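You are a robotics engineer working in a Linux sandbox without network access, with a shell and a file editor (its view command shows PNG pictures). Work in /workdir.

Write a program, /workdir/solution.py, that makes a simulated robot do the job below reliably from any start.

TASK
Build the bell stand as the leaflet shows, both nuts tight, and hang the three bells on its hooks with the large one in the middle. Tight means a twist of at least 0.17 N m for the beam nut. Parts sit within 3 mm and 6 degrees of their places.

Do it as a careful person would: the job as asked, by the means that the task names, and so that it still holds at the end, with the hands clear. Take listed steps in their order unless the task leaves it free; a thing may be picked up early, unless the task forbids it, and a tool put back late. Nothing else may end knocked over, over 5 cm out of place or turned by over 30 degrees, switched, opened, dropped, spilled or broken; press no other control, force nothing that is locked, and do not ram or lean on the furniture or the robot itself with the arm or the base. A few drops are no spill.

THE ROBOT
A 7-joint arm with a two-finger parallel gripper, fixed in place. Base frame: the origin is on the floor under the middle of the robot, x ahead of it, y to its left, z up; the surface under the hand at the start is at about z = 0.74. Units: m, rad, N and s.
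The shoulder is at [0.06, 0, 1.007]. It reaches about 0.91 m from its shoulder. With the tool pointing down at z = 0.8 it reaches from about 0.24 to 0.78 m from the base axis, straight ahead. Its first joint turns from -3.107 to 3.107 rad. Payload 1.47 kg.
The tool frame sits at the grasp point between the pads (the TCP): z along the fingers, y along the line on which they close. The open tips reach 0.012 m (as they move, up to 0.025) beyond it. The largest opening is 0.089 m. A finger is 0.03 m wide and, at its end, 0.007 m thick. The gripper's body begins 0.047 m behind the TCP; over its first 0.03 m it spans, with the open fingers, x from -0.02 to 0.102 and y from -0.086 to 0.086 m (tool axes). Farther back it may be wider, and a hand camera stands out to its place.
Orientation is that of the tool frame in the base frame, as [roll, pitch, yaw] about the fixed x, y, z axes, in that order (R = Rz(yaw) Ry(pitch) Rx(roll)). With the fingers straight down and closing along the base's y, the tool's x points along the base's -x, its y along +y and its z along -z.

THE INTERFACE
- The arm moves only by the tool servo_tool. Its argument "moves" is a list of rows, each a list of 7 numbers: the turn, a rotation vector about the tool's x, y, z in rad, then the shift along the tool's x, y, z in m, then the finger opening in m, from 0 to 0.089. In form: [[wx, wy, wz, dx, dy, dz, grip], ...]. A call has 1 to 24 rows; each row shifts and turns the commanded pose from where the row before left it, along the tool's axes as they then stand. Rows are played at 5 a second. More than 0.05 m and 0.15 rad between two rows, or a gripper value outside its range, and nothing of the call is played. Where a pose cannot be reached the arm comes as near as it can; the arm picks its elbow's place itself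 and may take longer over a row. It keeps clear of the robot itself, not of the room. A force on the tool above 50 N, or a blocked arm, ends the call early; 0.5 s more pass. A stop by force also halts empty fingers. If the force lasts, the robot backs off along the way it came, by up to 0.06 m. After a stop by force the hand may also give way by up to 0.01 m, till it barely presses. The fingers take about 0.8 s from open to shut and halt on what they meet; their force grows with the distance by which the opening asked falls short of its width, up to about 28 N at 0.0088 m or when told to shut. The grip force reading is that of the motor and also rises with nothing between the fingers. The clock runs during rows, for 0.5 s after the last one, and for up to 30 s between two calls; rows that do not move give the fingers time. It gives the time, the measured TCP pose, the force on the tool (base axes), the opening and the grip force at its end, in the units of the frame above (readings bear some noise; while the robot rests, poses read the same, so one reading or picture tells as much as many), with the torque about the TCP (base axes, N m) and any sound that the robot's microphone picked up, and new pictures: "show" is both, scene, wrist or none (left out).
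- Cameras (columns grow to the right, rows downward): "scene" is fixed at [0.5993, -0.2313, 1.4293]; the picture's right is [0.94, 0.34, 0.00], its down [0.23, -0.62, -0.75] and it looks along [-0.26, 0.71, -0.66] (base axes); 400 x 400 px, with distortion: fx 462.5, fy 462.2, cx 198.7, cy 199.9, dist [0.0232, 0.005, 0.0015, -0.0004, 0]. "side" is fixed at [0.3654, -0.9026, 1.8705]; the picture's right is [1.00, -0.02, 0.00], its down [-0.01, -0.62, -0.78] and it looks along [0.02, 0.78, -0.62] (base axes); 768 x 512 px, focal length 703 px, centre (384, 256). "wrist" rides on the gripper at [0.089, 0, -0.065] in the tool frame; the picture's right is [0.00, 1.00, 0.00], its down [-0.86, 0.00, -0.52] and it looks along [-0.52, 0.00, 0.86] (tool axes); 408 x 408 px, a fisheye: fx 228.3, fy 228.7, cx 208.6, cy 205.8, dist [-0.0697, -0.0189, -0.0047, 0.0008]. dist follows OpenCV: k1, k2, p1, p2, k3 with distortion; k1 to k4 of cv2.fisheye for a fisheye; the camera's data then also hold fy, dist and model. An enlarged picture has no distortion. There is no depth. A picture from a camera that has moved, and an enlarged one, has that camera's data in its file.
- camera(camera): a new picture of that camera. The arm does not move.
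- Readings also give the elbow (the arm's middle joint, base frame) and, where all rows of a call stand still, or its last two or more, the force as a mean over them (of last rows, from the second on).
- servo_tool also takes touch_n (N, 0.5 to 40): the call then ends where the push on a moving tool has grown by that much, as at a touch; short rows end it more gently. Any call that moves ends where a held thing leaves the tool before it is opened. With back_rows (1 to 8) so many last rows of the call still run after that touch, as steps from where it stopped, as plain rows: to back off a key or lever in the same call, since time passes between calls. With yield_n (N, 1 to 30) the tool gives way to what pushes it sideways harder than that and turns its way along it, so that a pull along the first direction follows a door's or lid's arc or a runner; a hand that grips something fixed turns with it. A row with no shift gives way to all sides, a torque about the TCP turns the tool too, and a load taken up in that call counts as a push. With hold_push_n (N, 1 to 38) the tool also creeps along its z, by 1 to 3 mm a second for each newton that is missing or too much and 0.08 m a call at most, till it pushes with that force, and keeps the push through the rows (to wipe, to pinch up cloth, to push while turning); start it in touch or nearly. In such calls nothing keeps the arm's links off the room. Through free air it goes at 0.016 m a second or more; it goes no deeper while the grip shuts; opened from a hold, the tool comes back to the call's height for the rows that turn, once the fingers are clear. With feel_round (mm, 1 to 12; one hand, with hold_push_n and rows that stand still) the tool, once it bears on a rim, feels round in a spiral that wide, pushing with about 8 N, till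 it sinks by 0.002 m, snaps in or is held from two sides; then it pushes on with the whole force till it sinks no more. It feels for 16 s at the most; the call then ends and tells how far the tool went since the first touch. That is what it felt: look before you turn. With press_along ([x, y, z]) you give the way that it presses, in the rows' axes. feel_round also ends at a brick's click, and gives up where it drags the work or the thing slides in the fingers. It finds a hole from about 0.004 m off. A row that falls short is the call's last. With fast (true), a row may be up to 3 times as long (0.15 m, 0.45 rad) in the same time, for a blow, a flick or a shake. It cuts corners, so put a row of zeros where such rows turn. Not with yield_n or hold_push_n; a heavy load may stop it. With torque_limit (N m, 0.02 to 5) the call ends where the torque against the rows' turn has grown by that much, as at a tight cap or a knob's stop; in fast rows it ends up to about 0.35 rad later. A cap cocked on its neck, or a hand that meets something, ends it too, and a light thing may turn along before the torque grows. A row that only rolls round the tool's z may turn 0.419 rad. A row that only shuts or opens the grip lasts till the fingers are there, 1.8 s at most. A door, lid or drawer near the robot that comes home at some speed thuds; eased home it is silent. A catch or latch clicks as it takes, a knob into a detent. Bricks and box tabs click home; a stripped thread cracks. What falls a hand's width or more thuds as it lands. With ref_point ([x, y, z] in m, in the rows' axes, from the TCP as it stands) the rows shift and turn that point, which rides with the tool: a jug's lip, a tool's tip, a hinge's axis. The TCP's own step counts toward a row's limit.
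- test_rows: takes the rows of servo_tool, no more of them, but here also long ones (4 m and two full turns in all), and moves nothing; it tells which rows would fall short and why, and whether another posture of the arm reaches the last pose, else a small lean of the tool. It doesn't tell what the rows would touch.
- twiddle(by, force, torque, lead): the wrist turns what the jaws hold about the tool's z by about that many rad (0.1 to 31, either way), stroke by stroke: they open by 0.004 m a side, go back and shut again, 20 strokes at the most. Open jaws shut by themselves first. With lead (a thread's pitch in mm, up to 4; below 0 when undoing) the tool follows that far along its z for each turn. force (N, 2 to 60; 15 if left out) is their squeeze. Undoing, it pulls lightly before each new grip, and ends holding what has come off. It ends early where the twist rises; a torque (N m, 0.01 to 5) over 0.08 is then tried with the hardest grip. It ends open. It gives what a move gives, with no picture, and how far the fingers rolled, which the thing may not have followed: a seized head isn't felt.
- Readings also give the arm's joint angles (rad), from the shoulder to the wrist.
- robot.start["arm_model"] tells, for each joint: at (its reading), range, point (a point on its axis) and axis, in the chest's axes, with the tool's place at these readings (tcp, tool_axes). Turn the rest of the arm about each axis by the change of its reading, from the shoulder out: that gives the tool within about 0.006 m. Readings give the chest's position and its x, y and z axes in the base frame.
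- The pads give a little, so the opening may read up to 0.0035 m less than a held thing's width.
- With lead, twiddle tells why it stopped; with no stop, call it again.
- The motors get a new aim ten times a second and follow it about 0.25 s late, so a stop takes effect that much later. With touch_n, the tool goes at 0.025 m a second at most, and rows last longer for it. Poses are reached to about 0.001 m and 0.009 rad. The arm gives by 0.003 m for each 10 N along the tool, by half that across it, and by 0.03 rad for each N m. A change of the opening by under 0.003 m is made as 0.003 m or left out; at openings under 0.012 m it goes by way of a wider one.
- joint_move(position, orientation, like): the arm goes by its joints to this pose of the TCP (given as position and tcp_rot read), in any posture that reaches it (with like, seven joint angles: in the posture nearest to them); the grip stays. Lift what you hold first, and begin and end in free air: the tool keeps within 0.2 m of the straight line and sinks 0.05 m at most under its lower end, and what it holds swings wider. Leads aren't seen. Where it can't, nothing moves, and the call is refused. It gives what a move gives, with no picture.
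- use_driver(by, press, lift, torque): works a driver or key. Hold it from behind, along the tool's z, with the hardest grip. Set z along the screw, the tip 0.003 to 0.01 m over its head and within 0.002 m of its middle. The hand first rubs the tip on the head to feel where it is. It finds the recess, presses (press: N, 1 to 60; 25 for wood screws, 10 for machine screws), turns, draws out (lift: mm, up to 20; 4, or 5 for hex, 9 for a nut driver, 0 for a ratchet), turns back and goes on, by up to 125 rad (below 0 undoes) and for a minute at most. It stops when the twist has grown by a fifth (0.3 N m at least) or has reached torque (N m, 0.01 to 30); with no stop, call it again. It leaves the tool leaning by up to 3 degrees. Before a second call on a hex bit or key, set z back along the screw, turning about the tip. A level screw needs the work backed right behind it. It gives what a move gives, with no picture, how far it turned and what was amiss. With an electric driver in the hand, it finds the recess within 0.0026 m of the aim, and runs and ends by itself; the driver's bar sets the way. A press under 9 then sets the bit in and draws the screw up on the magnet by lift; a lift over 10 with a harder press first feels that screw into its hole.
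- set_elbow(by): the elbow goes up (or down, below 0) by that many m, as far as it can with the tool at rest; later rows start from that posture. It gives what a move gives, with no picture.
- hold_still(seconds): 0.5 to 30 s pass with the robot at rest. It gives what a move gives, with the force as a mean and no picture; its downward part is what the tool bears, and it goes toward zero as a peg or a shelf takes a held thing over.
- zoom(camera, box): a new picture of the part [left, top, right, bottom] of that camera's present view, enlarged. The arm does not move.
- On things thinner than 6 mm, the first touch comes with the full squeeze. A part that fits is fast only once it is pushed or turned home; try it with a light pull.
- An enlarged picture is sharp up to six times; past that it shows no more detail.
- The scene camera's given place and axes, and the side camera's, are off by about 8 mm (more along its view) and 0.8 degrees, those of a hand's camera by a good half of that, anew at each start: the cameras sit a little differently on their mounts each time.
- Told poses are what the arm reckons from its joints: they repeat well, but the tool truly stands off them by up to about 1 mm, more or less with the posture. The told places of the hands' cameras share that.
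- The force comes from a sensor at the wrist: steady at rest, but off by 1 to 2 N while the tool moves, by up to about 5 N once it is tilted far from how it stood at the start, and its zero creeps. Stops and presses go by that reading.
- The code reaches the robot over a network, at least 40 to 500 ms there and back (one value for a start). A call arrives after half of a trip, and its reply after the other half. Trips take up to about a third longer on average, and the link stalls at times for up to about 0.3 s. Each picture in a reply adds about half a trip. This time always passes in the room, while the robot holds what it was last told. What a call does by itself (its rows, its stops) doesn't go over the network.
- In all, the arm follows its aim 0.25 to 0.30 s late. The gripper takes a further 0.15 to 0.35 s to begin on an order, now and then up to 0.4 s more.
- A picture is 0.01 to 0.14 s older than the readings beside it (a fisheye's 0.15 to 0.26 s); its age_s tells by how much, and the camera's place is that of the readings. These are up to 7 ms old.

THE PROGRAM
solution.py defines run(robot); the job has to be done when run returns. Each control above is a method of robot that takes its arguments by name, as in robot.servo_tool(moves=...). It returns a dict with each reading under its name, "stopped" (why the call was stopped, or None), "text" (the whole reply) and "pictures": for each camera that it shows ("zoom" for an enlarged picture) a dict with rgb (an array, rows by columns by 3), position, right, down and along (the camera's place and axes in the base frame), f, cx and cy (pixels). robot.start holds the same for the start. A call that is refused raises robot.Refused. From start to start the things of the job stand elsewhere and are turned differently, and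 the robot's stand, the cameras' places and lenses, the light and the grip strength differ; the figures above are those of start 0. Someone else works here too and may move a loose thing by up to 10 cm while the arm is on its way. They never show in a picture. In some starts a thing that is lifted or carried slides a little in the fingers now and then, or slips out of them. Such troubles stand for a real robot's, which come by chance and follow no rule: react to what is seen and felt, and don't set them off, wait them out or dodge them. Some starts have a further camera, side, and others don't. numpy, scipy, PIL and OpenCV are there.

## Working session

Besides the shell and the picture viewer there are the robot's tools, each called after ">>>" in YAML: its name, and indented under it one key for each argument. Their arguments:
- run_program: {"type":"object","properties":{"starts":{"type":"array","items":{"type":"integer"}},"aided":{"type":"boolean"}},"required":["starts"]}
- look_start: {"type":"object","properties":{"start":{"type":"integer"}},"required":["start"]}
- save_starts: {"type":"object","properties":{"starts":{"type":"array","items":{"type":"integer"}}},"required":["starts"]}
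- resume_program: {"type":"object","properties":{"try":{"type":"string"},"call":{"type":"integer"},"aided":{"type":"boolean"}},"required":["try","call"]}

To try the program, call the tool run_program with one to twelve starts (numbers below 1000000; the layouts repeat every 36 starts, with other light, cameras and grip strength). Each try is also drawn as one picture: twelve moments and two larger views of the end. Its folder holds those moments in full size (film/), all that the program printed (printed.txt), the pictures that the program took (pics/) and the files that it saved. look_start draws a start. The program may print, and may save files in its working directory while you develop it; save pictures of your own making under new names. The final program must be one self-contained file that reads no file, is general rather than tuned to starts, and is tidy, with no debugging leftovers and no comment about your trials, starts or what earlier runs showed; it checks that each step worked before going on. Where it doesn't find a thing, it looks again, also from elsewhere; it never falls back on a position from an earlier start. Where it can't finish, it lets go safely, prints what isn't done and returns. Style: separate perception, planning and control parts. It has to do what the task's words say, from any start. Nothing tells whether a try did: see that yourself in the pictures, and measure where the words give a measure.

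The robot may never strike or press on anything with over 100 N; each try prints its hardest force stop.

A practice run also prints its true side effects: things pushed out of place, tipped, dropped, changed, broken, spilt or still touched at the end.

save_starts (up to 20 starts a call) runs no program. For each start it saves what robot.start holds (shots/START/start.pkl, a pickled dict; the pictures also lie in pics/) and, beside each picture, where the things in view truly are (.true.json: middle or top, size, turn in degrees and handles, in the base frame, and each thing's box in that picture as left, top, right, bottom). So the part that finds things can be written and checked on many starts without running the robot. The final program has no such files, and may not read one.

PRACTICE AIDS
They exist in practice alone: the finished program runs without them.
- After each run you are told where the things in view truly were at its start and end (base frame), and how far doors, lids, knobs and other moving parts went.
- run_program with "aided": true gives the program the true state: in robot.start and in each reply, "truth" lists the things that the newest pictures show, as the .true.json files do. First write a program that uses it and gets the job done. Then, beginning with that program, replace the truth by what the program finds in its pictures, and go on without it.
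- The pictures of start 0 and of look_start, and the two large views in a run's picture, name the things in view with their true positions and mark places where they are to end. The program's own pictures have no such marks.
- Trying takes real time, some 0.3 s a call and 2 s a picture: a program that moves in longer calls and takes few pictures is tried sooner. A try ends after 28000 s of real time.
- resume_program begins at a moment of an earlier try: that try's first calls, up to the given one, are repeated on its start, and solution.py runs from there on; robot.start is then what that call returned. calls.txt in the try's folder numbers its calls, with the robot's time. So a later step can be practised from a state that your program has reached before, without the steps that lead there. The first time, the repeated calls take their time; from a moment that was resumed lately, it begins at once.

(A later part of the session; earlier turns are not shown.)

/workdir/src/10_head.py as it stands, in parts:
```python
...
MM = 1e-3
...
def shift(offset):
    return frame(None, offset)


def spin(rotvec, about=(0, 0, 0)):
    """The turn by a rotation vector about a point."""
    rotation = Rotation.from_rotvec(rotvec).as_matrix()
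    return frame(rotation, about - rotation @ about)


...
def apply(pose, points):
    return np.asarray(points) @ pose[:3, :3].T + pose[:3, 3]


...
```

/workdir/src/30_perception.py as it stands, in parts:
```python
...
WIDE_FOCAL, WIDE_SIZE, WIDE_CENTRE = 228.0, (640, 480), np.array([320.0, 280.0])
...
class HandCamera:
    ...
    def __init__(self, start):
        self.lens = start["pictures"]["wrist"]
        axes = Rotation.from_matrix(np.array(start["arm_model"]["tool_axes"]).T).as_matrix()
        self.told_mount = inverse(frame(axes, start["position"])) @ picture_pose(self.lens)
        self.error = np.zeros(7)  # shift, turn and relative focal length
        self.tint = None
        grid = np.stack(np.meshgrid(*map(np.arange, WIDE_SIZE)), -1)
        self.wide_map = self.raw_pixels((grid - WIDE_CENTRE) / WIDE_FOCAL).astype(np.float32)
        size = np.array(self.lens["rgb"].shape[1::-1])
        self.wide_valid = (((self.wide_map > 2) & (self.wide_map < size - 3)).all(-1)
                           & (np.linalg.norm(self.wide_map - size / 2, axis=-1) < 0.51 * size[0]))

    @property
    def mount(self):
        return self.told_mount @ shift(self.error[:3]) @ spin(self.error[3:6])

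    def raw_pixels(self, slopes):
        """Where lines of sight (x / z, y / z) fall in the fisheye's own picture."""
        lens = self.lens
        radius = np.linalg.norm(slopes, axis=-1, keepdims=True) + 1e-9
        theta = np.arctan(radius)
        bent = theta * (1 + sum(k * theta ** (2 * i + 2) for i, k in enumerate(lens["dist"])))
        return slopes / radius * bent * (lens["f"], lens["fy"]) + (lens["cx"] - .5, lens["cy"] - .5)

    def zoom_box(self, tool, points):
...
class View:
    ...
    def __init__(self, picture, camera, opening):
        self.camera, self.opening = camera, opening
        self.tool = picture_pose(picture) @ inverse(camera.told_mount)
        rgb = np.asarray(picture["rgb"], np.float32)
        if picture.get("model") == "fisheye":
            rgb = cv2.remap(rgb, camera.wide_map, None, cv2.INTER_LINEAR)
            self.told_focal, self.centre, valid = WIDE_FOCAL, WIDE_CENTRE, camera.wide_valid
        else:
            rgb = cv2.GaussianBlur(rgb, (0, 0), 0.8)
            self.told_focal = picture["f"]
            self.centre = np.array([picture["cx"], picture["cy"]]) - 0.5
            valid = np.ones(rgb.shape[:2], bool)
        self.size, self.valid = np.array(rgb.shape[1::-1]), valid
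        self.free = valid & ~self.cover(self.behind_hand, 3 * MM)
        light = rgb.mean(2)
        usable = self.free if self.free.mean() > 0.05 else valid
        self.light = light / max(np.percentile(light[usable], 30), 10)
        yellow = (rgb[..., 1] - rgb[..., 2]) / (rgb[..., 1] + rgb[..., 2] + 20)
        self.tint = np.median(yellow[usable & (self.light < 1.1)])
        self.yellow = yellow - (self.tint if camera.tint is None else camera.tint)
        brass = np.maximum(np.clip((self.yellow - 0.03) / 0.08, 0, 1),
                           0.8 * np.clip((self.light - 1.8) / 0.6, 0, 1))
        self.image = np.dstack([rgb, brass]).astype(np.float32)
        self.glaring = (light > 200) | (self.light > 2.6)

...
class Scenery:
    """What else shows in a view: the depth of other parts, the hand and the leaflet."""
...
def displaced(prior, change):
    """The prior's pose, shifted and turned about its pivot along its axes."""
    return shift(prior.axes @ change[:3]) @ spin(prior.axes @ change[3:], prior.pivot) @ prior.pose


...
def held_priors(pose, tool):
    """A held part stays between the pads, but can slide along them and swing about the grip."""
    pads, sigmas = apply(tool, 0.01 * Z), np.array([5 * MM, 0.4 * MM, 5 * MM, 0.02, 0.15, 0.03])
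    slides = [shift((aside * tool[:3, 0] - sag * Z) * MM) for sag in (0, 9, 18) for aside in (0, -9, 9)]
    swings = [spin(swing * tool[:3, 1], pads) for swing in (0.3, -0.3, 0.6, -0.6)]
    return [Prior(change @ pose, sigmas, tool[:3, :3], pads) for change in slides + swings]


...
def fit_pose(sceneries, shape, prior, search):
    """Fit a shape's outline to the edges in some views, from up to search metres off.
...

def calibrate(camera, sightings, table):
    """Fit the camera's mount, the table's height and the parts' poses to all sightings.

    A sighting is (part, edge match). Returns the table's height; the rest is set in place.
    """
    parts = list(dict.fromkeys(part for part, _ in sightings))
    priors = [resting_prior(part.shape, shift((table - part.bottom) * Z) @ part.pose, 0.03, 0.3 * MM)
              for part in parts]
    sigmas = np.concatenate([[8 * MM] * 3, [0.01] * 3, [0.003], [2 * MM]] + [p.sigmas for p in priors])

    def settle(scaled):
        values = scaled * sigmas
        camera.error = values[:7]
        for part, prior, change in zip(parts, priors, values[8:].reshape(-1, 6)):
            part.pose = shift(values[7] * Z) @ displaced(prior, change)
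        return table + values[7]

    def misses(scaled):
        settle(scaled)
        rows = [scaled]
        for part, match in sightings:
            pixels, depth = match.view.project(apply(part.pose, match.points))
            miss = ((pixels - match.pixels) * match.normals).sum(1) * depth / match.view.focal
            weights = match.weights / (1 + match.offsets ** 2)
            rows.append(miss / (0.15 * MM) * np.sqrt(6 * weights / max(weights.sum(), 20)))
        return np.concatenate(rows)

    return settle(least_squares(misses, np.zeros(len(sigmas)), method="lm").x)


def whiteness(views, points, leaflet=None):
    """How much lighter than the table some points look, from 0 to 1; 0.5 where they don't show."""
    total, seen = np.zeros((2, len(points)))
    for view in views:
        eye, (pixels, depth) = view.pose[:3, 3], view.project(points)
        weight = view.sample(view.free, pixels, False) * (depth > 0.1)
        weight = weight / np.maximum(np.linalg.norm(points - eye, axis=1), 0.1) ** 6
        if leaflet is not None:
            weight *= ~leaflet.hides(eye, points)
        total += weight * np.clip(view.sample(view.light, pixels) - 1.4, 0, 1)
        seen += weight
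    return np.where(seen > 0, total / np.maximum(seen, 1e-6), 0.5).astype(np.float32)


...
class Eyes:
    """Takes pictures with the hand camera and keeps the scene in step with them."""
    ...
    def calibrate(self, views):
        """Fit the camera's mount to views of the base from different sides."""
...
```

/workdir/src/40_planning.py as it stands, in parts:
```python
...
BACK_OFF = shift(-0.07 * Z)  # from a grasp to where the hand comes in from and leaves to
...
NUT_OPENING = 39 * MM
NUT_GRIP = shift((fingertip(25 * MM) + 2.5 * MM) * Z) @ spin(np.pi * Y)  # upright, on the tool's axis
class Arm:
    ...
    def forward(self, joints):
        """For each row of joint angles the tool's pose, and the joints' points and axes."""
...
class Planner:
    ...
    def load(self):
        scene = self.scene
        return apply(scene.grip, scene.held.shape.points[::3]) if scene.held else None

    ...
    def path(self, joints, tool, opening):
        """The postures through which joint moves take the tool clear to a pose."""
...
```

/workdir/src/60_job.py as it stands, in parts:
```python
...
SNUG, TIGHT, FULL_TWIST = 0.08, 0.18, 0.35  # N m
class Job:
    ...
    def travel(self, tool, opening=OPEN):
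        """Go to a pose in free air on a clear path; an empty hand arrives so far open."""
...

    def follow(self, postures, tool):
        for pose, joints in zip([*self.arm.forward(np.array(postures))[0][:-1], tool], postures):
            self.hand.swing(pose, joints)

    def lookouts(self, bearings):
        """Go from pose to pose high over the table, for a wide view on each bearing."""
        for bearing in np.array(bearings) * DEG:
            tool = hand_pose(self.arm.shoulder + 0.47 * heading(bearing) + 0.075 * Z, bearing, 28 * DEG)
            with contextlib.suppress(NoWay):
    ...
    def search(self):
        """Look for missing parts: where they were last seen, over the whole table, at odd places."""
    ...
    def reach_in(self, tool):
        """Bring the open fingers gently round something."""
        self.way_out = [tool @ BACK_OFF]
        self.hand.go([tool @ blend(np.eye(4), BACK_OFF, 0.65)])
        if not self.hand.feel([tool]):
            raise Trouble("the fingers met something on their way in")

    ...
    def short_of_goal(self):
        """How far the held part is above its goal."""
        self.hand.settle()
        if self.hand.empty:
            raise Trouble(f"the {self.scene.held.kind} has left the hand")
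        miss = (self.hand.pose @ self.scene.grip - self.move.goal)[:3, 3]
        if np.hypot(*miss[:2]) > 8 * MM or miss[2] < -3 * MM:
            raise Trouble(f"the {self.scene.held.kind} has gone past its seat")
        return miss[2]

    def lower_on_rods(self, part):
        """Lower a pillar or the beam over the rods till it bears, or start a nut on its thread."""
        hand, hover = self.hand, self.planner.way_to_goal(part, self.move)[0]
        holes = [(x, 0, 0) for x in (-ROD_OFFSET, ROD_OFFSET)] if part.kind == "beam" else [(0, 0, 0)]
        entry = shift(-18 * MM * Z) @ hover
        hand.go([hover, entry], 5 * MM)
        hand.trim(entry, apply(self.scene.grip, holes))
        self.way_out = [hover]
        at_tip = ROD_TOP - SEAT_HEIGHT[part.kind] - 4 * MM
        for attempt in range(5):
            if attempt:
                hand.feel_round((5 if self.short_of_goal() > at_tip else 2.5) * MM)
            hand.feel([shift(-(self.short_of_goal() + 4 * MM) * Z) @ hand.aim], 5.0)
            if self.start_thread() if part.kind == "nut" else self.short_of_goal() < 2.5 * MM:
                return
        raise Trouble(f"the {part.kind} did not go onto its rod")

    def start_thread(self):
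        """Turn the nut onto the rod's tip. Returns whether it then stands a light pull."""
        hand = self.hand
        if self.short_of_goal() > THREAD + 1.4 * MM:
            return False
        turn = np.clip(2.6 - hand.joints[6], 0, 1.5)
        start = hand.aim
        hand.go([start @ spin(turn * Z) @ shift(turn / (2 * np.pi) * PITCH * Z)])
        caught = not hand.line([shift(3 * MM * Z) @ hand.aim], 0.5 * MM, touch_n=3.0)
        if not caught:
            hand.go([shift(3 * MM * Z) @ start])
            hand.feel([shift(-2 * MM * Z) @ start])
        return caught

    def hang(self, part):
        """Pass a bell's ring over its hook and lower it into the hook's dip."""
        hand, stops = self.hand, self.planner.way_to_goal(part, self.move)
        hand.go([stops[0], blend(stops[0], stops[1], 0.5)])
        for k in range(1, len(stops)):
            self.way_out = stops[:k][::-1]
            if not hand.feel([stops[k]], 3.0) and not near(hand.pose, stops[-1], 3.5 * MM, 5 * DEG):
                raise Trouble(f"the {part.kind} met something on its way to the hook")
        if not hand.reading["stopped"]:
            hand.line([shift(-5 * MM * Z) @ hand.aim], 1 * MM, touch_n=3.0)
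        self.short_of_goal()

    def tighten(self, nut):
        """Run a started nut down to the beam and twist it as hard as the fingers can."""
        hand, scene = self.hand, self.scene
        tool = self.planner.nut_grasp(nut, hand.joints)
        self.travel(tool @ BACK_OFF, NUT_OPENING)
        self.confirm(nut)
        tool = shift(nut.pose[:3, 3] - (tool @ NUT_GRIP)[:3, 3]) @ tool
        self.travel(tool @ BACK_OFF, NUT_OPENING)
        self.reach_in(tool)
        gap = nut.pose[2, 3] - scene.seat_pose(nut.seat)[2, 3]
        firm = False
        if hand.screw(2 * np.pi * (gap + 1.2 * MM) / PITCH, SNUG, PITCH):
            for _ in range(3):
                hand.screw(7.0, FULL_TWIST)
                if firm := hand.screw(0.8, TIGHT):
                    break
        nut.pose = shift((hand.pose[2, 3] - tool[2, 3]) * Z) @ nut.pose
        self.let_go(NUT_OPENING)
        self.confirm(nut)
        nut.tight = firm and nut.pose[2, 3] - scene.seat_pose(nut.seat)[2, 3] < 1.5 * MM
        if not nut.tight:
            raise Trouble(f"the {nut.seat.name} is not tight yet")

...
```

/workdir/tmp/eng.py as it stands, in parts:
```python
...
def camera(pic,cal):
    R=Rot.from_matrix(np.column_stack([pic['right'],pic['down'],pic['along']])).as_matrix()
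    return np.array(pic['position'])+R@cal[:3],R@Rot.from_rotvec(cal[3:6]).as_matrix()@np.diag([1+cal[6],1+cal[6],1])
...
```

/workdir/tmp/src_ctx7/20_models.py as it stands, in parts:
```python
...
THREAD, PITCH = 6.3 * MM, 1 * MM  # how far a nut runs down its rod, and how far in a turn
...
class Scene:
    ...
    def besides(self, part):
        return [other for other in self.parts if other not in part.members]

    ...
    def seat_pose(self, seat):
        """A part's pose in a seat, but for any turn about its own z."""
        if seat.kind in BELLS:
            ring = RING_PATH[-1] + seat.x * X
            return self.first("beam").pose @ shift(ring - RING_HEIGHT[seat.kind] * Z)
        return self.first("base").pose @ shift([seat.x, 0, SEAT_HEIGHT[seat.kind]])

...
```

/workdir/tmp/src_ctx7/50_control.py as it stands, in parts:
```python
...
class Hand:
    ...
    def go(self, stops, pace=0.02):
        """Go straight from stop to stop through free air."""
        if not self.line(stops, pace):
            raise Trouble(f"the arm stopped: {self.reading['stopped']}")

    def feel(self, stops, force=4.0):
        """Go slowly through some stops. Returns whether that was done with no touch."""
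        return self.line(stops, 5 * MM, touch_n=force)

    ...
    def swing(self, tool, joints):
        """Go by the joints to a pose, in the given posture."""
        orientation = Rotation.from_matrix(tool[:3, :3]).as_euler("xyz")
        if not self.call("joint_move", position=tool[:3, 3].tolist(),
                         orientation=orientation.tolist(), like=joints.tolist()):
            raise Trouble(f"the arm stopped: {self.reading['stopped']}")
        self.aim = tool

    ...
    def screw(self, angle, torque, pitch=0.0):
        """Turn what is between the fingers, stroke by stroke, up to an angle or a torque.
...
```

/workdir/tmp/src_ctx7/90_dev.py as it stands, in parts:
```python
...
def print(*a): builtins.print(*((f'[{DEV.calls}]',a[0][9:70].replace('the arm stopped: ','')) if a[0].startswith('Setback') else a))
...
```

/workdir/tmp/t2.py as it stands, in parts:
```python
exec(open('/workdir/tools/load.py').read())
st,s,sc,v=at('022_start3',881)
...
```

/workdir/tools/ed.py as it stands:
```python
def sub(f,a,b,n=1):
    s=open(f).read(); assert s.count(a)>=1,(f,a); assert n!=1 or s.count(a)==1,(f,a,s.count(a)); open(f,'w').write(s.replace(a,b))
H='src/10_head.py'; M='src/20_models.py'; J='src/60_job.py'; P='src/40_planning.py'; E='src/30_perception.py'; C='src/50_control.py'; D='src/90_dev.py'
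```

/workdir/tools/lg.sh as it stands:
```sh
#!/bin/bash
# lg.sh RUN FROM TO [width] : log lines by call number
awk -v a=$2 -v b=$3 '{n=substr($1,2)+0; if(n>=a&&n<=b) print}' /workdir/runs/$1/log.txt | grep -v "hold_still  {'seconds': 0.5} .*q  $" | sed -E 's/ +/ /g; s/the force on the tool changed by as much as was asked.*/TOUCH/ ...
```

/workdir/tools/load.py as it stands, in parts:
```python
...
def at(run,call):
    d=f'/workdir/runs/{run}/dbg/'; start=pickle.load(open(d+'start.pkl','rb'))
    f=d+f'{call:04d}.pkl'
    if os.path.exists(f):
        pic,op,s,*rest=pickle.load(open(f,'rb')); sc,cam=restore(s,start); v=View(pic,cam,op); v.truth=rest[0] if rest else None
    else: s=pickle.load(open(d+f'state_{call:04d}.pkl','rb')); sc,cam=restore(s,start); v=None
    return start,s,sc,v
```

```bash
cd /workdir && cat > tools/bias.py <<'E'
import sys,glob,re,numpy as np
for d in sorted(sum((glob.glob('/workdir/runs/'+g) for g in sys.argv[1:]),[])):
    L=open(d+'/log.txt').read().split('\n'); out={}
    cal=next((l for l in L if 'calibrated' in l),'')
    for l in L:
        m=re.search(r'fit (\w+(?: bell)?) (held)? .*tilt ([\d.]+) ERR \[(.*?)\]',l)
        if m and 'BAD' not in l and float(m[3])<3: out.setdefault(m[1][:3]+('H' if m[2] else ''),[]).append([float(x) for x in m[4].split(',')])
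    print(d[-11:],re.sub(r'\s+',' ',cal[cal.find('True')+5:cal.find(']',cal.find('True'))+8]),' '.join(f"{k}:{np.median(np.array(out[k])[:,2]):.1f}" for k in ('pilH','beaH','nutH','nut','smaH') if k in out))
E
python3 tools/bias.py '024*' '022*'
```

```text
022_start11 [-1. 6.1 4.9 1. 4.1 -3.2 1.2] 0.7392 pilH:-0.7
022_start13 [ 1.5 2.5 1.3 5.3 2.1 1.9 -0. ] 0.7391 pilH:-0.8 beaH:-0.1 nutH:0.2 nut:0.4 smaH:-0.2
022_start17 [-1. -4.1 -5.2 -1.9 10.9 5.4 3.7] 0.7399 pilH:1.0 beaH:1.7 nutH:1.1 nut:1.4 smaH:0.7
/022_start2 [ -0.5 -4.9 -16.8 -0.9 0.4 -2.7 1.1] 0.7395 pilH:-0.9 beaH:0.0 nutH:-0.2 nut:0.2 smaH:-0.2
/022_start3 [-2.3 1.3 -0.9 -1.6 3. 2.5 1.2] 0.7399 pilH:-0.3 beaH:0.6 nutH:1.1 nut:0.2
/022_start7 [ 4. -1.4 -8.4 2.7 -5.1 -0.1 2.3] 0.7398 pilH:-0.1 beaH:0.6 nutH:0.3 nut:0.5 smaH:0.2
024_start11 [-0.9 5.9 6.1 0.4 4.1 -2.9 -2. ] 0.7391 pilH:-1.9 beaH:-0.5 nutH:-0.8 nut:-0.2 smaH:-1.1
024_start19 [-0.7 -2.5 2.2 -8.5 -1.9 5.6 -3. ] 0.7392 pilH:-0.8 beaH:-0.6 nutH:-0.2 nut:-0.6 smaH:-0.9
024_start20 [ 0.6 -1.6 -1.3 -4.6 -9.1 -5.3 2.5] 0.7397 pilH:-0.2 beaH:1.4 nutH:0.6 nut:0.3 smaH:0.2
024_start21 [-0. -2.4 -2.3 5.3 0.4 -4.1 2.1] 0.7393 pilH:-0.9 beaH:-0.2 nutH:-0.1 nut:-0.1 smaH:-0.4
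024_start22 [ 1.8 6.9 4.7 -1.6 4.2 -2.6 4.9] 0.7384 pilH:-0.8 beaH:-0.5 nutH:-0.3 nut:-0.2 smaH:-0.4
024_start23 [-2.3 -2.6 2.8 2.4 4. -5.2 3.9] 0.7395 pilH:-0.7 beaH:0.6 nutH:0.0 nut:0.1 smaH:-0.1
024_start24 [ 1.9 2. 12.5 13.1 3.8 -5.2 1.3] 0.7398 pilH:0.0 beaH:1.3 nutH:0.9 nut:1.1 smaH:0.2
024_start25 [ 4.5 -6. -10.2 -4.7 -23.2 18.4 -5.8] 0.7392 pilH:-2.5 beaH:-1.4 nutH:-1.9 nut:-1.8
/024_start3 [-2.3 1.7 -1.2 -0.7 3.6 1.3 1.6] 0.7400 pilH:-0.1 beaH:1.2 nutH:0.5 nut:0.6 smaH:0.6
```

```bash
cd /workdir && python3 tools/mont.py tmp/m.png 4 1.0 runs/024_start25/dbg/0238_fit*.jpg runs/024_start25/dbg/0244_fit*.jpg runs/024_start25/dbg/0254_fit*.jpg runs/024_start25/dbg/0270_fit*.jpg
```

```text
(no output)
```

View /workdir/tmp/m.png

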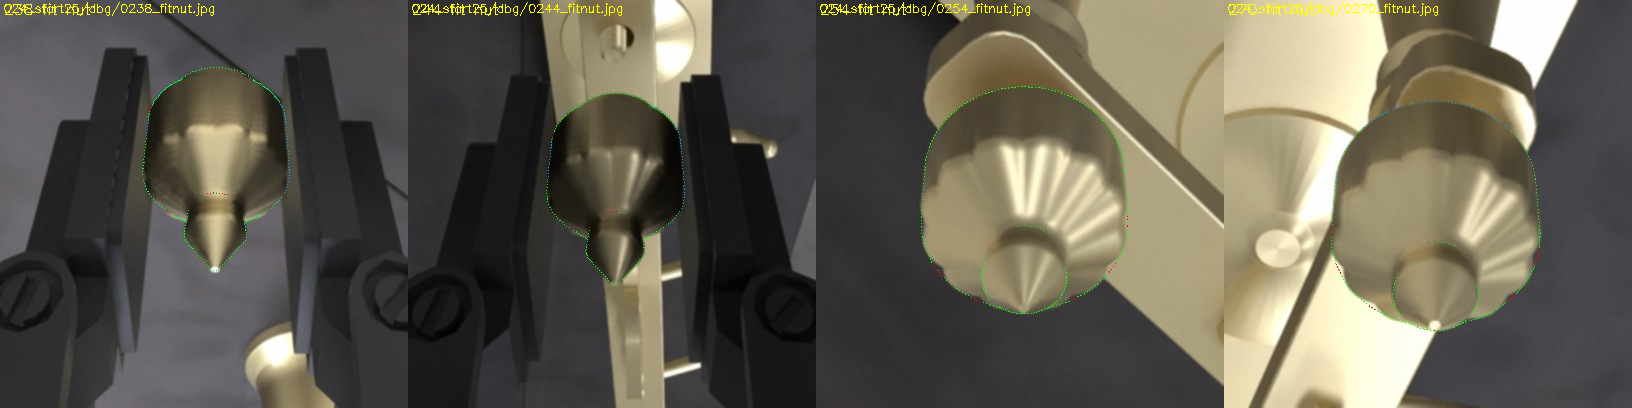

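```bash
cd /workdir && cat > tools/calvar.py <<'E'
exec(open('/workdir/tools/load.py').read())
import re,inspect
src=open('/workdir/src/30_perception.py').read(); csrc=src[src.index('def calibrate(camera'):src.index('def whiteness')]
VARS={'now':{}, 'f1':{'[0.003]':'[0.001]'}, 'f0':{'[0.003]':'[0.0002]'}, 'f1r':{'[0.003]':'[0.001]','[0.01] * 3':'[0.02] * 3'},'t0':{'[0.003]':'[0.001]','[2 * MM]':'[0.5 * MM]'},'f6':{'[0.003]':'[0.006]'}}
res={k:[] for k in VARS}
for d in sorted(sum((glob.glob('/workdir/runs/'+g) for g in sys.argv[1:]),[])):
    run=os.path.basename(d); L=open(d+'/log.txt').read().split('\n')
    c=int(re.match(r'\[(\d+)',next(l for l in L if 'calibrated' in l))[1])
    calls=[n for n in sorted(int(os.path.basename(f)[:4]) for f in glob.glob(d+'/dbg/[0-9]*.pkl')) if n<=c][-6:]
    tests=[(int(re.match(r'\[(\d+)',l)[1]),m[1]) for l in L if (m:=re.search(r'fit (nut|pillar|beam) held  .*tilt ([\d.]+) ERR',l)) and float(m[2])<2][:10]
    tv=[(at(run,n),k) for n,k in tests]; line=run[-11:]
    for name,ch in VARS.items():
        s=csrc
        for a,b in ch.items(): assert a in s; s=s.replace(a,b)
        exec(s)
        loaded=[at(run,n) for n in calls]; start,_,sc,v0=loaded[0]; cam=v0.camera
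        views=[x[3] for x in loaded]
        for v in views: v.camera=cam
        eyes=Eyes.__new__(Eyes); eyes.scene,eyes.camera=sc,cam; eyes.calibrate(views); errs=[]
        for (st,s_,sc2,v),k in tv:
            v.camera=cam; p=sc2.held; p.pose=v.tool@sc2.grip; sc2.table=sc.table
            pose,m=fit_pose([Scenery(v,sc2,sc2.besides(p))],p.shape,held_priors(p.pose,v.tool)[0],4*MM)
            cc=apply(pose,p.shape.centre); t=min((t['centre'] for t in v.truth),key=lambda t:np.linalg.norm(t-cc)); errs.append((cc-t)*1e3)
        e=np.array(errs); z=np.median(e[:,2])-(sc.table-.74)*1e3; xy=np.median(np.linalg.norm(e[:,:2],axis=1)); res[name].append((z,xy))
        line+=f' | {name} f{cam.error[6]*1e3:+.1f} z{z:+.1f}'
    print(line,flush=True)
for k,r in res.items(): r=np.array(r); print(k,'z mean %.2f sd %.2f xy %.2f'%(r[:,0].mean(),r[:,0].std(),r[:,1].mean()))
E
export OPENBLAS_NUM_THREADS=1; time python3 tools/calvar.py '024*' '022_start1*' '022_start7' '023_start1[458]'
```

```text
022_start11 | now f+1.2 z+0.0 | f1 f+0.3 z-0.2 | f0 f+0.0 z-0.2 | f1r f+0.3 z-0.2 | t0 f+0.3 z-0.2 | f6 f+1.7 z+0.1
022_start13 | now f-0.0 z+0.5 | f1 f+0.0 z+0.5 | f0 f-0.0 z+0.5 | f1r f+0.0 z+0.5 | t0 f-0.0 z+0.5 | f6 f+0.0 z+0.5
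022_start17 | now f+3.7 z+1.1 | f1 f+0.8 z+0.6 | f0 f+0.0 z+0.4 | f1r f+0.8 z+0.6 | t0 f+0.8 z+0.6 | f6 f+5.8 z+1.5
022_start7 | now f+2.3 z+0.4 | f1 f+0.5 z+0.1 | f0 f+0.0 z+0.0 | f1r f+0.5 z+0.1 | t0 f+0.5 z+0.1 | f6 f+3.4 z+0.5
023_start14 | now f+0.8 z+0.8 | f1 f+0.2 z+0.7 | f0 f+0.0 z+0.6 | f1r f+0.2 z+0.7 | t0 f+0.2 z+0.7 | f6 f+1.3 z+0.9
023_start15 | now f-0.1 z+0.5 | f1 f-0.0 z+0.6 | f0 f-0.0 z+0.6 | f1r f-0.0 z+0.6 | t0 f-0.0 z+0.5 | f6 f-0.3 z+0.5
023_start18 | now f+6.7 z+0.3 | f1 f+1.4 z-0.5 | f0 f+0.1 z-0.7 | f1r f+1.4 z-0.5 | t0 f+1.4 z-0.5 | f6 f+10.3 z+0.9
024_start11 | now f-2.0 z-0.3 | f1 f-0.5 z-0.0 | f0 f-0.0 z+0.0 | f1r f-0.5 z-0.1 | t0 f-0.5 z-0.0 | f6 f-2.7 z-0.4
024_start19 | now f-3.0 z+0.0 | f1 f-0.7 z+0.4 | f0 f-0.0 z+0.6 | f1r f-0.7 z+0.4 | t0 f-0.7 z+0.4 | f6 f-4.6 z-0.3
024_start20 | now f+2.5 z+0.9 | f1 f+0.5 z+0.4 | f0 f+0.0 z+0.4 | f1r f+0.5 z+0.5 | t0 f+0.5 z+0.5 | f6 f+3.8 z+1.2
024_start21 | now f+2.1 z+0.2 | f1 f+0.4 z-0.0 | f0 f+0.0 z-0.1 | f1r f+0.4 z+0.0 | t0 f+0.4 z+0.0 | f6 f+3.4 z+0.4
024_start22 | now f+4.9 z+0.8 | f1 f+1.0 z+0.1 | f0 f+0.0 z-0.1 | f1r f+1.0 z+0.1 | t0 f+1.0 z+0.1 | f6 f+7.8 z+1.3
024_start23 | now f+3.9 z+0.2 | f1 f+0.8 z-0.3 | f0 f+0.0 z-0.5 | f1r f+0.8 z-0.3 | t0 f+0.8 z-0.3 | f6 f+6.0 z+0.6
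024_start24 | now f+1.3 z+0.6 | f1 f+0.3 z+0.4 | f0 f+0.0 z+0.4 | f1r f+0.3 z+0.4 | t0 f+0.3 z+0.4 | f6 f+2.1 z+0.7
024_start25 | now f-5.8 z-1.3 | f1 f-1.1 z-0.5 | f0 f-0.0 z-0.3 | f1r f-1.1 z-0.5 | t0 f-1.1 z-0.5 | f6 f-10.2 z-2.1
024_start3 | now f+1.6 z+0.3 | f1 f+0.4 z+0.1 | f0 f+0.0 z+0.1 | f1r f+0.3 z+0.1 | t0 f+0.3 z+0.1 | f6 f+2.5 z+0.5
now z mean 0.31 sd 0.55 xy 0.68
f1 z mean 0.14 sd 0.38 xy 0.70
f0 z mean 0.10 sd 0.40 xy 0.71
f1r z mean 0.15 sd 0.38 xy 0.70
t0 z mean 0.14 sd 0.38 xy 0.70
f6 z mean 0.43 sd 0.81 xy 0.69
real	1m48.066s
user	1m46.466s
sys	0m1.599s
```

```bash
cd /workdir && python3 - <<'E'
exec(open('tools/ed.py').read())
sub(E,'self.error = np.zeros(7)  # shift, turn and relative focal length','self.error = np.zeros(6)  # shift and turn')
sub(E,'spin(self.error[3:6])','spin(self.error[3:6])')
sub(E,'self.told_focal, self.centre, valid = WIDE_FOCAL','self.focal, self.centre, valid = WIDE_FOCAL')
sub(E,'self.told_focal = picture["f"]','self.focal = picture["f"]')
sub(E,'''    @property
    def focal(self):
        return self.told_focal * (1 + self.camera.error[6])

''','')
sub(E,'[[8 * MM] * 3, [0.01] * 3, [0.003], [2 * MM]]','[[8 * MM] * 3, [0.015] * 3, [2 * MM]]')
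sub(E,'''        camera.error = values[:7]
        for part, prior, change in zip(parts, priors, values[8:].reshape(-1, 6)):
            part.pose = shift(values[7] * Z) @ displaced(prior, change)
        return table + values[7]''','''        camera.error = values[:6]
        for part, prior, change in zip(parts, priors, values[7:].reshape(-1, 6)):
            part.pose = shift(values[6] * Z) @ displaced(prior, change)
        return table + values[6]''')
sub(J,'miss[2] < -3 * MM:','miss[2] < -4.5 * MM:')
sub(J,'''            hand.feel([shift(-(self.short_of_goal() + 4 * MM) * Z) @ hand.aim], 5.0)
            if self.start_thread() if part.kind == "nut" else self.short_of_goal() < 2.5 * MM:
                return''','''            hand.feel([shift(-(self.short_of_goal() + 6.5 * MM) * Z) @ hand.aim], 5.0)
            short = self.short_of_goal()
            if part.kind == "nut" and short < THREAD + 4.5 * MM and self.start_thread():
                return
            if part.kind != "nut" and short < (4 if attempt else 2) * MM:
                return''')
sub(J,'''        if self.short_of_goal() > THREAD + 1.4 * MM:
            return False
''','')
sub(J,'shift(-5 * MM * Z) @ hand.aim], 1 * MM','shift(-6.5 * MM * Z) @ hand.aim], 1 * MM')
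sub(J,'''        tool = shift(nut.pose[:3, 3] - (tool @ NUT_GRIP)[:3, 3]) @ tool
        self.travel(tool @ BACK_OFF, NUT_OPENING)
        self.reach_in(tool)
        gap = nut.pose[2, 3] - scene.seat_pose(nut.seat)[2, 3]
        firm = False
        if hand.screw(2 * np.pi * (gap + 1.2 * MM) / PITCH, SNUG, PITCH):''','''        seat_height = scene.seat_pose(nut.seat)[2, 3]
        gap = np.clip(nut.pose[2, 3] - seat_height, 0, THREAD)
        tool = shift([*nut.pose[:2, 3], seat_height + gap + 2 * MM] - (tool @ NUT_GRIP)[:3, 3]) @ tool
        self.travel(tool @ BACK_OFF, NUT_OPENING)
        self.reach_in(tool)
        firm = False
        if hand.screw(2 * np.pi * (gap + 2.5 * MM) / PITCH, SNUG, PITCH):''')
sub(J,'nut.tight = firm and nut.pose[2, 3] - scene.seat_pose(nut.seat)[2, 3] < 1.5 * MM','nut.tight = firm and nut.pose[2, 3] - seat_height < THREAD / 2')
E
tools/lg.sh 024_start11 150 161 260 | grep -v hold_still; echo; tools/lg.sh 024_start23 196 209 260 | grep -v hold_still
```

```text
[150 249s] short 21.9
[151 251s] servo_tool 6 {'touch_n': 5.0} [0.3678,0.4667,0.9083] F [0.6,0.6,-2.8] T [-0.04,0.01,-0.01] w 0.004 25.5 q [2.02,0.23,-0.99,2.3,0.35,0.2,-0.06] stopped in row 6: TOUCH
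[152 253s] short 0.9
[153 254s] servo_tool 3 [0.3674,0.4662,0.9082] F [0.5,0.41,-0.49] T [-0.08,0.08,0.0] w 0.018 0.0 q [2.02,0.22,-0.99,2.31,0.35,0.2,-0.06] 
[154 258s] servo_tool 15 {'touch_n': 12.0} [0.3436,0.4386,0.9691] F [0.6,0.6,0.0] T [-0.07,0.07,-0.01] w 0.018 0.0 q [2.96,0.29,-1.94,2.36,0.43,0.38,-0.11] 
[156 259s] fit beam [ 0.96 143.4 ] moved [0.5 1.2 0.1] [-0. 0. -0.3] [0.3561,0.4788,0.8892] yaw -133.0 tilt 0.0 ERR [1.1,-0.2,-0.8] true yaw -133.0 tilt 0
[156 259s] STEP ['first nut','second nut']
[156 259s] PLAN nut [0.258 0.627 0.751] 25 lean -15 -> [0.255 0.601 0.741] lean 65 cost 5.3 0.2s
[157 259s] REFUSED joint_move it found no way there; nothing moved
[157 259s] raise joint_move was refused: it found no way there; nothing moved
[157 259s] STEP ['first nut','second nut']
[157 259s] PLAN nut [0.258 0.627 0.751] 25 lean -15 -> [0.255 0.601 0.741] lean 65 cost 6.8 0.2s
[158 259s] REFUSED joint_move it found no way there; nothing moved
[158 259s] raise joint_move was refused: it found no way there; nothing moved
[158 259s] STEP ['first nut','second nut']
[158 259s] PLAN nut [0.258 0.627 0.751] 25 lean 0 -> [0.241 0.601 0.752] lean 0 cost 5.5 0.8s
[159 264s] joint_move [0.284,0.568,0.9268] F [0.5,0.4,0.3] T [-0.06,0.08,0.0] w 0.018 0.2 q [2.12,0.53,-0.98,1.83,0.22,0.72,-1.02] 
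[160 266s] joint_move [0.2514,0.6265,0.8355] F [0.1,-0.1,0.4] T [0.01,0.02,0.0] w 0.018 0.0 q [1.31,0.77,-0.04,1.31,0.03,1.06,-1.95] 
[161 268s] servo_tool 3 [0.2521,0.6261,0.8354] F [-0.01,0.13,0.21] T [-0.03,-0.01,0.0] w 0.0389 0.1 q 

[196 354s] servo_tool 1 [0.1416,0.5982,0.7824] F [-0.1,0.6,-0.7] T [-0.06,0.01,-0.08] w 0.0248 26.5 q 
[197 356s] servo_tool 4 {'touch_n': 3.0} [0.142,0.5984,0.7674] F [-0.1,0.4,-0.7] T [-0.03,0.0,-0.04] w 0.0248 25.8 q 
[198 358s] servo_tool 3 [0.1421,0.5983,0.7674] F [-0.13,0.5,-0.1] T [-0.05,0.0,-0.05] w 0.0393 0.1 q 
[199 361s] servo_tool 15 {'touch_n': 12.0} [0.0786,0.5962,0.7995] F [-0.2,0.7,0.0] T [-0.05,-0.02,-0.1] w 0.0393 0.0 q 
[201 362s] fit nut [ 0.93 412.2 ] moved [-0.7 0. 0.3] [-0. -0. 0.] [0.1601,0.5989,0.7568] yaw 1.5 tilt 0.0 ERR [0.1,-0.1,-0.2] true yaw -179.0 tilt 0
[201 362s] STEP ['first nut','second nut']
[201 362s] PLAN nut [0.16 0.599 0.757] 25 lean 0 -> second nut lean 0 cost 1.9 0.1s
[202 362s] REFUSED joint_move it found no way there; nothing moved
[202 362s] raise joint_move was refused: it found no way there; nothing moved
[202 362s] STEP ['first nut','second nut']
[202 362s] PLAN nut [0.16 0.599 0.757] 25 lean 0 -> second nut lean 0 cost 2.0 0.1s
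[203 362s] REFUSED joint_move it found no way there; nothing moved
[203 362s] raise joint_move was refused: it found no way there; nothing moved
[203 362s] STEP ['first nut','second nut']
[203 362s] PLAN nut [0.16 0.599 0.757] 25 lean 0 -> second nut lean 0 cost 2.2 0.1s
[204 362s] REFUSED joint_move it found no way there; nothing moved
[204 362s] raise joint_move was refused: it found no way there; nothing moved
[204 362s] STEP ['first nut','second nut']
[204 362s] PLAN nut [0.16 0.599 0.757] 25 lean 0 -> second nut lean 0 cost 2.2 0.1s
[205 362s] REFUSED joint_move it found no way there; nothing moved
[205 362s] raise joint_move was refused: it found no way there; nothing moved
[205 362s] STEP ['first nut','second nut']
[205 362s] PLAN nut [0.16 0.599 0.757] 25 lean 0 -> second nut lean 0 cost 2.4 0.1s
[206 368s] joint_move [0.1597,0.5987,0.8369] F [-0.1,0.3,0.1] T [-0.05,-0.03,0.01] w 0.0393 0.2 q [1.38,0.6,0.03,1.6,-0.02,0.95,0.12] 
[208 370s] scan gone [] missing [] 0.1s
[209 370s] fit nut [ 0.9 416.3] moved [ 0.1 -0.4 0.1] [0. 0. 0.] [0.1602,0.5985,0.7569] yaw 1.5 tilt 0.0 ERR [0.2,-0.5,-0.1] true yaw -179.0 tilt 0
```

```bash
cd /workdir && grep -c REFUSED runs/02[1-4]*/log.txt | grep -v ":0"; sed -n '1,3p' runs/024_start23/calls.txt | cut -c1-300; grep -E "^ *(202|203|204|205|206)\b" runs/024_start23/calls.txt | cut -c1-420; grep -E "^ *(157|158|159)\b" runs/024_start11/calls.txt | cut -c1-420; python3 - <<'E'
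exec(open('tools/load.py').read())
for run,c in (('024_start23',201),('024_start11',156)):
    st,s,sc,v=at(run,c); print(s['joints'],s['position'],np.array(st['arm_model']['range']).round(2).tolist())
E
```

```text
runs/024_start11/log.txt:2
runs/024_start23/log.txt:4
1 1.4 s servo_tool
2 3.9 s joint_move
3 5.1 s hold_still
202 368.4 s joint_move
203 369.6 s hold_still
204 369.8 s camera
205 370.2 s zoom
206 371.6 s servo_tool
157 263.9 s joint_move
158 265.8 s joint_move
159 268.0 s servo_tool
[ 1.848  0.922  0.056  1.417 -1.079  1.457  2.389] [0.0783, 0.5963, 0.7992] [[-3.05, 3.05], [-2.02, 2.06], [-3.05, 3.05], [-0.05, 3.16], [-3.05, 3.05], [-1.66, 3.11], [-3.05, 3.05]]
[ 2.957  0.288 -1.943  2.361  0.433  0.38  -0.112] [0.3436, 0.4388, 0.969] [[-3.05, 3.05], [-2.02, 2.06], [-3.05, 3.05], [-0.05, 3.16], [-3.05, 3.05], [-1.66, 3.11], [-3.05, 3.05]]
```

```bash
cd /workdir && python3 - <<'E'
exec(open('tools/ed.py').read())
sub(J,'''    def follow(self, postures, tool):
        for pose, joints in zip([*self.arm.forward(np.array(postures))[0][:-1], tool], postures):
            self.hand.swing(pose, joints)
''','''    def follow(self, postures, tool):
        """Go through some postures by the joints; where that is refused, the same way by the tool."""
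        for pose, joints in zip([*self.arm.forward(np.array(postures))[0][:-1], tool], postures):
            try:
                self.hand.swing(pose, joints)
            except NoWay:
                self.hand.go([*self.arm.forward(np.linspace(self.hand.joints, joints, 12))[0][1:-1], pose])
''')
E
f(){ echo "== $1"; tools/lg.sh $1 $2 $3 250 | grep -E "PLAN|fit|servo_tool 3 |raise|identify|touch_n': 4" | sed -E 's/T \[[^]]*\]//; s/q \[[^]]*\]//; s/\] \[0\.[0-9]+,[0-9.,]+\] moved/] moved/'; }; f 024_start11 358 369; f 024_start19 224 237; f 024_start21 228 242; f 024_start22 558 582; f 024_start23 242 254
```

```text
== 024_start11
[360 966s] fit large bell [ 1. 281.] moved [-0.6 -0.5 0.5] [-1.5 1.3 -0.2] [0.3473,0.4865,0.8415] yaw -133.2 tilt 2.0 ERR [0.3,-0.5,-0.5] true yaw 47.0 tilt 2
[360 966s] PLAN small bell [0.42 0.349 0.769] 26 lean 10 -> second small bell lean 10 cost 1.8 0.4s
[365 971s] fit small bell [ 1. 352.4] moved [-0.5 -1.7 0.5] [-0. -0.1 -0.2] [0.4192,0.3472,0.7695] yaw -147.4 tilt 0.1 ERR [0.2,-0.8,-0.5] true yaw 33.0 tilt 0
[367 976s] servo_tool 10 {'touch_n': 4.0} [0.4177,0.3501,0.797] F [0.1,-0.1,0.7]  w 0.0396 0.0 q 
[368 978s] servo_tool 3 [0.4177,0.3501,0.7969] F [0.16,-0.08,0.65]  w 0.0 22.1 q 
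[368 978s] raise the fingers missed the small bell
== 024_start19
[225 454s] servo_tool 3 [0.4466,0.4914,0.7672] F [0.83,0.38,0.83]  w 0.0392 0.0  
[228 460s] fit nut [ 0.92 414.3 ] moved [-1.7 0.8 0.2] [ 0. -0. 0.] [0.4601,0.4781,0.7564] yaw -42.5 tilt 0.0 ERR [0.1,-0.9,-0.6] true yaw 139.0 tilt 0
[228 460s] PLAN nut [0.46 0.478 0.756] 25 lean 0 -> first nut lean 0 cost 1.8 0.1s
[233 466s] fit nut [ 0.89 414.8 ] moved [-0.2 0.3 -0.1] [-0. 0.1 0. ] [0.4599,0.4785,0.7564] yaw -42.5 tilt 0.0 ERR [-0.1,-0.5,-0.6] true yaw 139.0 tilt 0
[235 472s] servo_tool 10 {'touch_n': 4.0} [0.46,0.4787,0.7668] F [0.2,0.2,0.0]  w 0.0392 0.2 q 
[236 474s] servo_tool 3 [0.46,0.4788,0.7667] F [0.07,0.22,-0.01]  w 0.0 21.0 q 
[236 474s] raise the fingers missed the nut
== 024_start21
[229 629s] servo_tool 3 [0.2327,0.3907,0.7666] F [-0.26,0.01,-0.17]  w 0.0389 0.1 q 
[232 634s] fit nut [ 1. 250.] moved [-0.4 -0.5 0.2] [-0. -0.1 0. ] [0.2388,0.3884,0.7519] yaw -18.6 tilt 91.9 ERR [-0.2,-0.6,-0.1] true yaw -19.0 tilt 93
[232 634s] PLAN nut [0.239 0.388 0.752] 25 lean 45 -> [0.239 0.388 0.739] lean -47 cost 5.5 0.5s
[238 646s] fit nut [ 1. 218.] moved [-0.3 0.3 -0.1] [0. 0.1 0.1] [0.2385,0.3887,0.7517] yaw -18.5 tilt 92.0 ERR [-0.5,-0.3,-0.3] true yaw -19.0 tilt 93
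[240 651s] servo_tool 10 {'touch_n': 4.0} [0.2514,0.3837,0.7694] F [0.4,-0.3,0.2]  w 0.0389 0.0 q 
[241 653s] servo_tool 3 [0.2514,0.3848,0.7698] F [0.22,-0.21,0.12]  w 0.0 21.2 q 
[241 653s] raise the fingers missed the nut
== 024_start22
[558 1369s] servo_tool 3 [0.2674,0.5194,0.8729] F [0.33,-0.15,-0.01]  w 0.0396 0.0 q 
[561 1374s] fit small bell [ 0.99 237.4 ] moved [ 0.1 -0.4 -0.3] [-0.9 0.4 -0.2] [0.2703,0.5163,0.8465] yaw -135.9 tilt 1.0 ERR [0.3,0.3,-0.5] true yaw 44.0 tilt 1
[561 1374s] PLAN small bell [0.091 0.559 0.75 ] 29 lean 30 -> second small bell lean -76 cost 3.3 0.2s
[563 1377s] servo_tool 3 [0.0647,0.5762,0.8292] F [0.39,0.01,-0.1]  w 0.0428 0.1 q 
[566 1379s] fit small bell [ 0.94 325. ] moved [-0. -0.4 0.2] [-0. 0.7 -0.2] [0.0913,0.5584,0.7509] yaw 146.8 tilt 105.1 ERR [-0.7,-0.6,-0.1] true yaw -123.0 tilt 106
[568 1384s] servo_tool 10 {'touch_n': 4.0} [0.0947,0.5567,0.7689] F [0.4,0.1,0.0]  w 0.0428 0.0 q 
[569 1385s] servo_tool 3 [0.0939,0.5572,0.7694] F [0.36,-0.14,0.08]  w 0.0392 21.0 q 
[569 1385s] raise the fingers missed the small bell
[571 1388s] servo_tool 3 [0.094,0.5572,0.7694] F [0.37,-0.04,-0.01]  w 0.0536 0.0 q 
[572 1392s] PLAN small bell [0.091 0.558 0.751] 29 lean 30 -> second small bell lean -75 cost 4.8 0.3s
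[573 1394s] servo_tool 3 [0.0652,0.5762,0.83] F [0.44,0.03,-0.05]  w 0.0425 0.1 q 
[577 1396s] fit small bell [ 0.95 331. ] moved [0.3 0.4 0. ] [ 0.2 -0.2 0.5] [0.0915,0.5586,0.7508] yaw 147.3 tilt 105.1 ERR [-0.5,-0.4,-0.2] true yaw -123.0 tilt 106
[579 1401s] servo_tool 10 {'touch_n': 4.0} [0.0942,0.5568,0.7689] F [0.5,0.0,-0.2]  w 0.0425 0.2 q 
[580 1403s] servo_tool 3 [0.0942,0.557,0.7691] F [0.4,-0.05,0.11]  w 0.0392 20.6 q 
[580 1403s] raise the fingers missed the small bell
[582 1406s] servo_tool 3 [0.0942,0.557,0.7691] F [0.39,-0.02,-0.01]  w 0.0536 0.2 q 
== 024_start23
[243 622s] servo_tool 3 [0.2582,0.3569,0.9046] F [0.02,-0.01,0.22]  w 0.038 0.1  
[246 627s] fit nut [ 0.8 206.4] moved [-0.3 -0.3 -0.3] [-0.1 0. 0. ] [0.2568,0.3558,0.8939] yaw -40.1 tilt 0.1 ERR [-0.2,-0.2,-0.1] true yaw 110.0 tilt 0
[246 627s] PLAN nut [-0.01 0.48 0.752] 25 lean 30 -> [0.068 0.481 0.741] lean -50 cost 7.3 0.3s
[250 632s] fit nut [ 1. 202.] moved [-3. 3.9 0.5] [ 0.5 -0.1 0.9] [-0.0129,0.4839,0.7519] yaw -95.6 tilt 92.5 ERR [-0.9,-0.1,-0.1] true yaw -96.0 tilt 93
[252 637s] servo_tool 10 {'touch_n': 4.0} [-0.0134,0.4737,0.7703] F [0.1,0.1,0.1]  w 0.038 0.0 q 
[253 639s] servo_tool 3 [-0.0145,0.4732,0.7703] F [-0.01,0.03,0.33]  w 0.0 21.2 q 
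[253 639s] raise the fingers missed the nut
```

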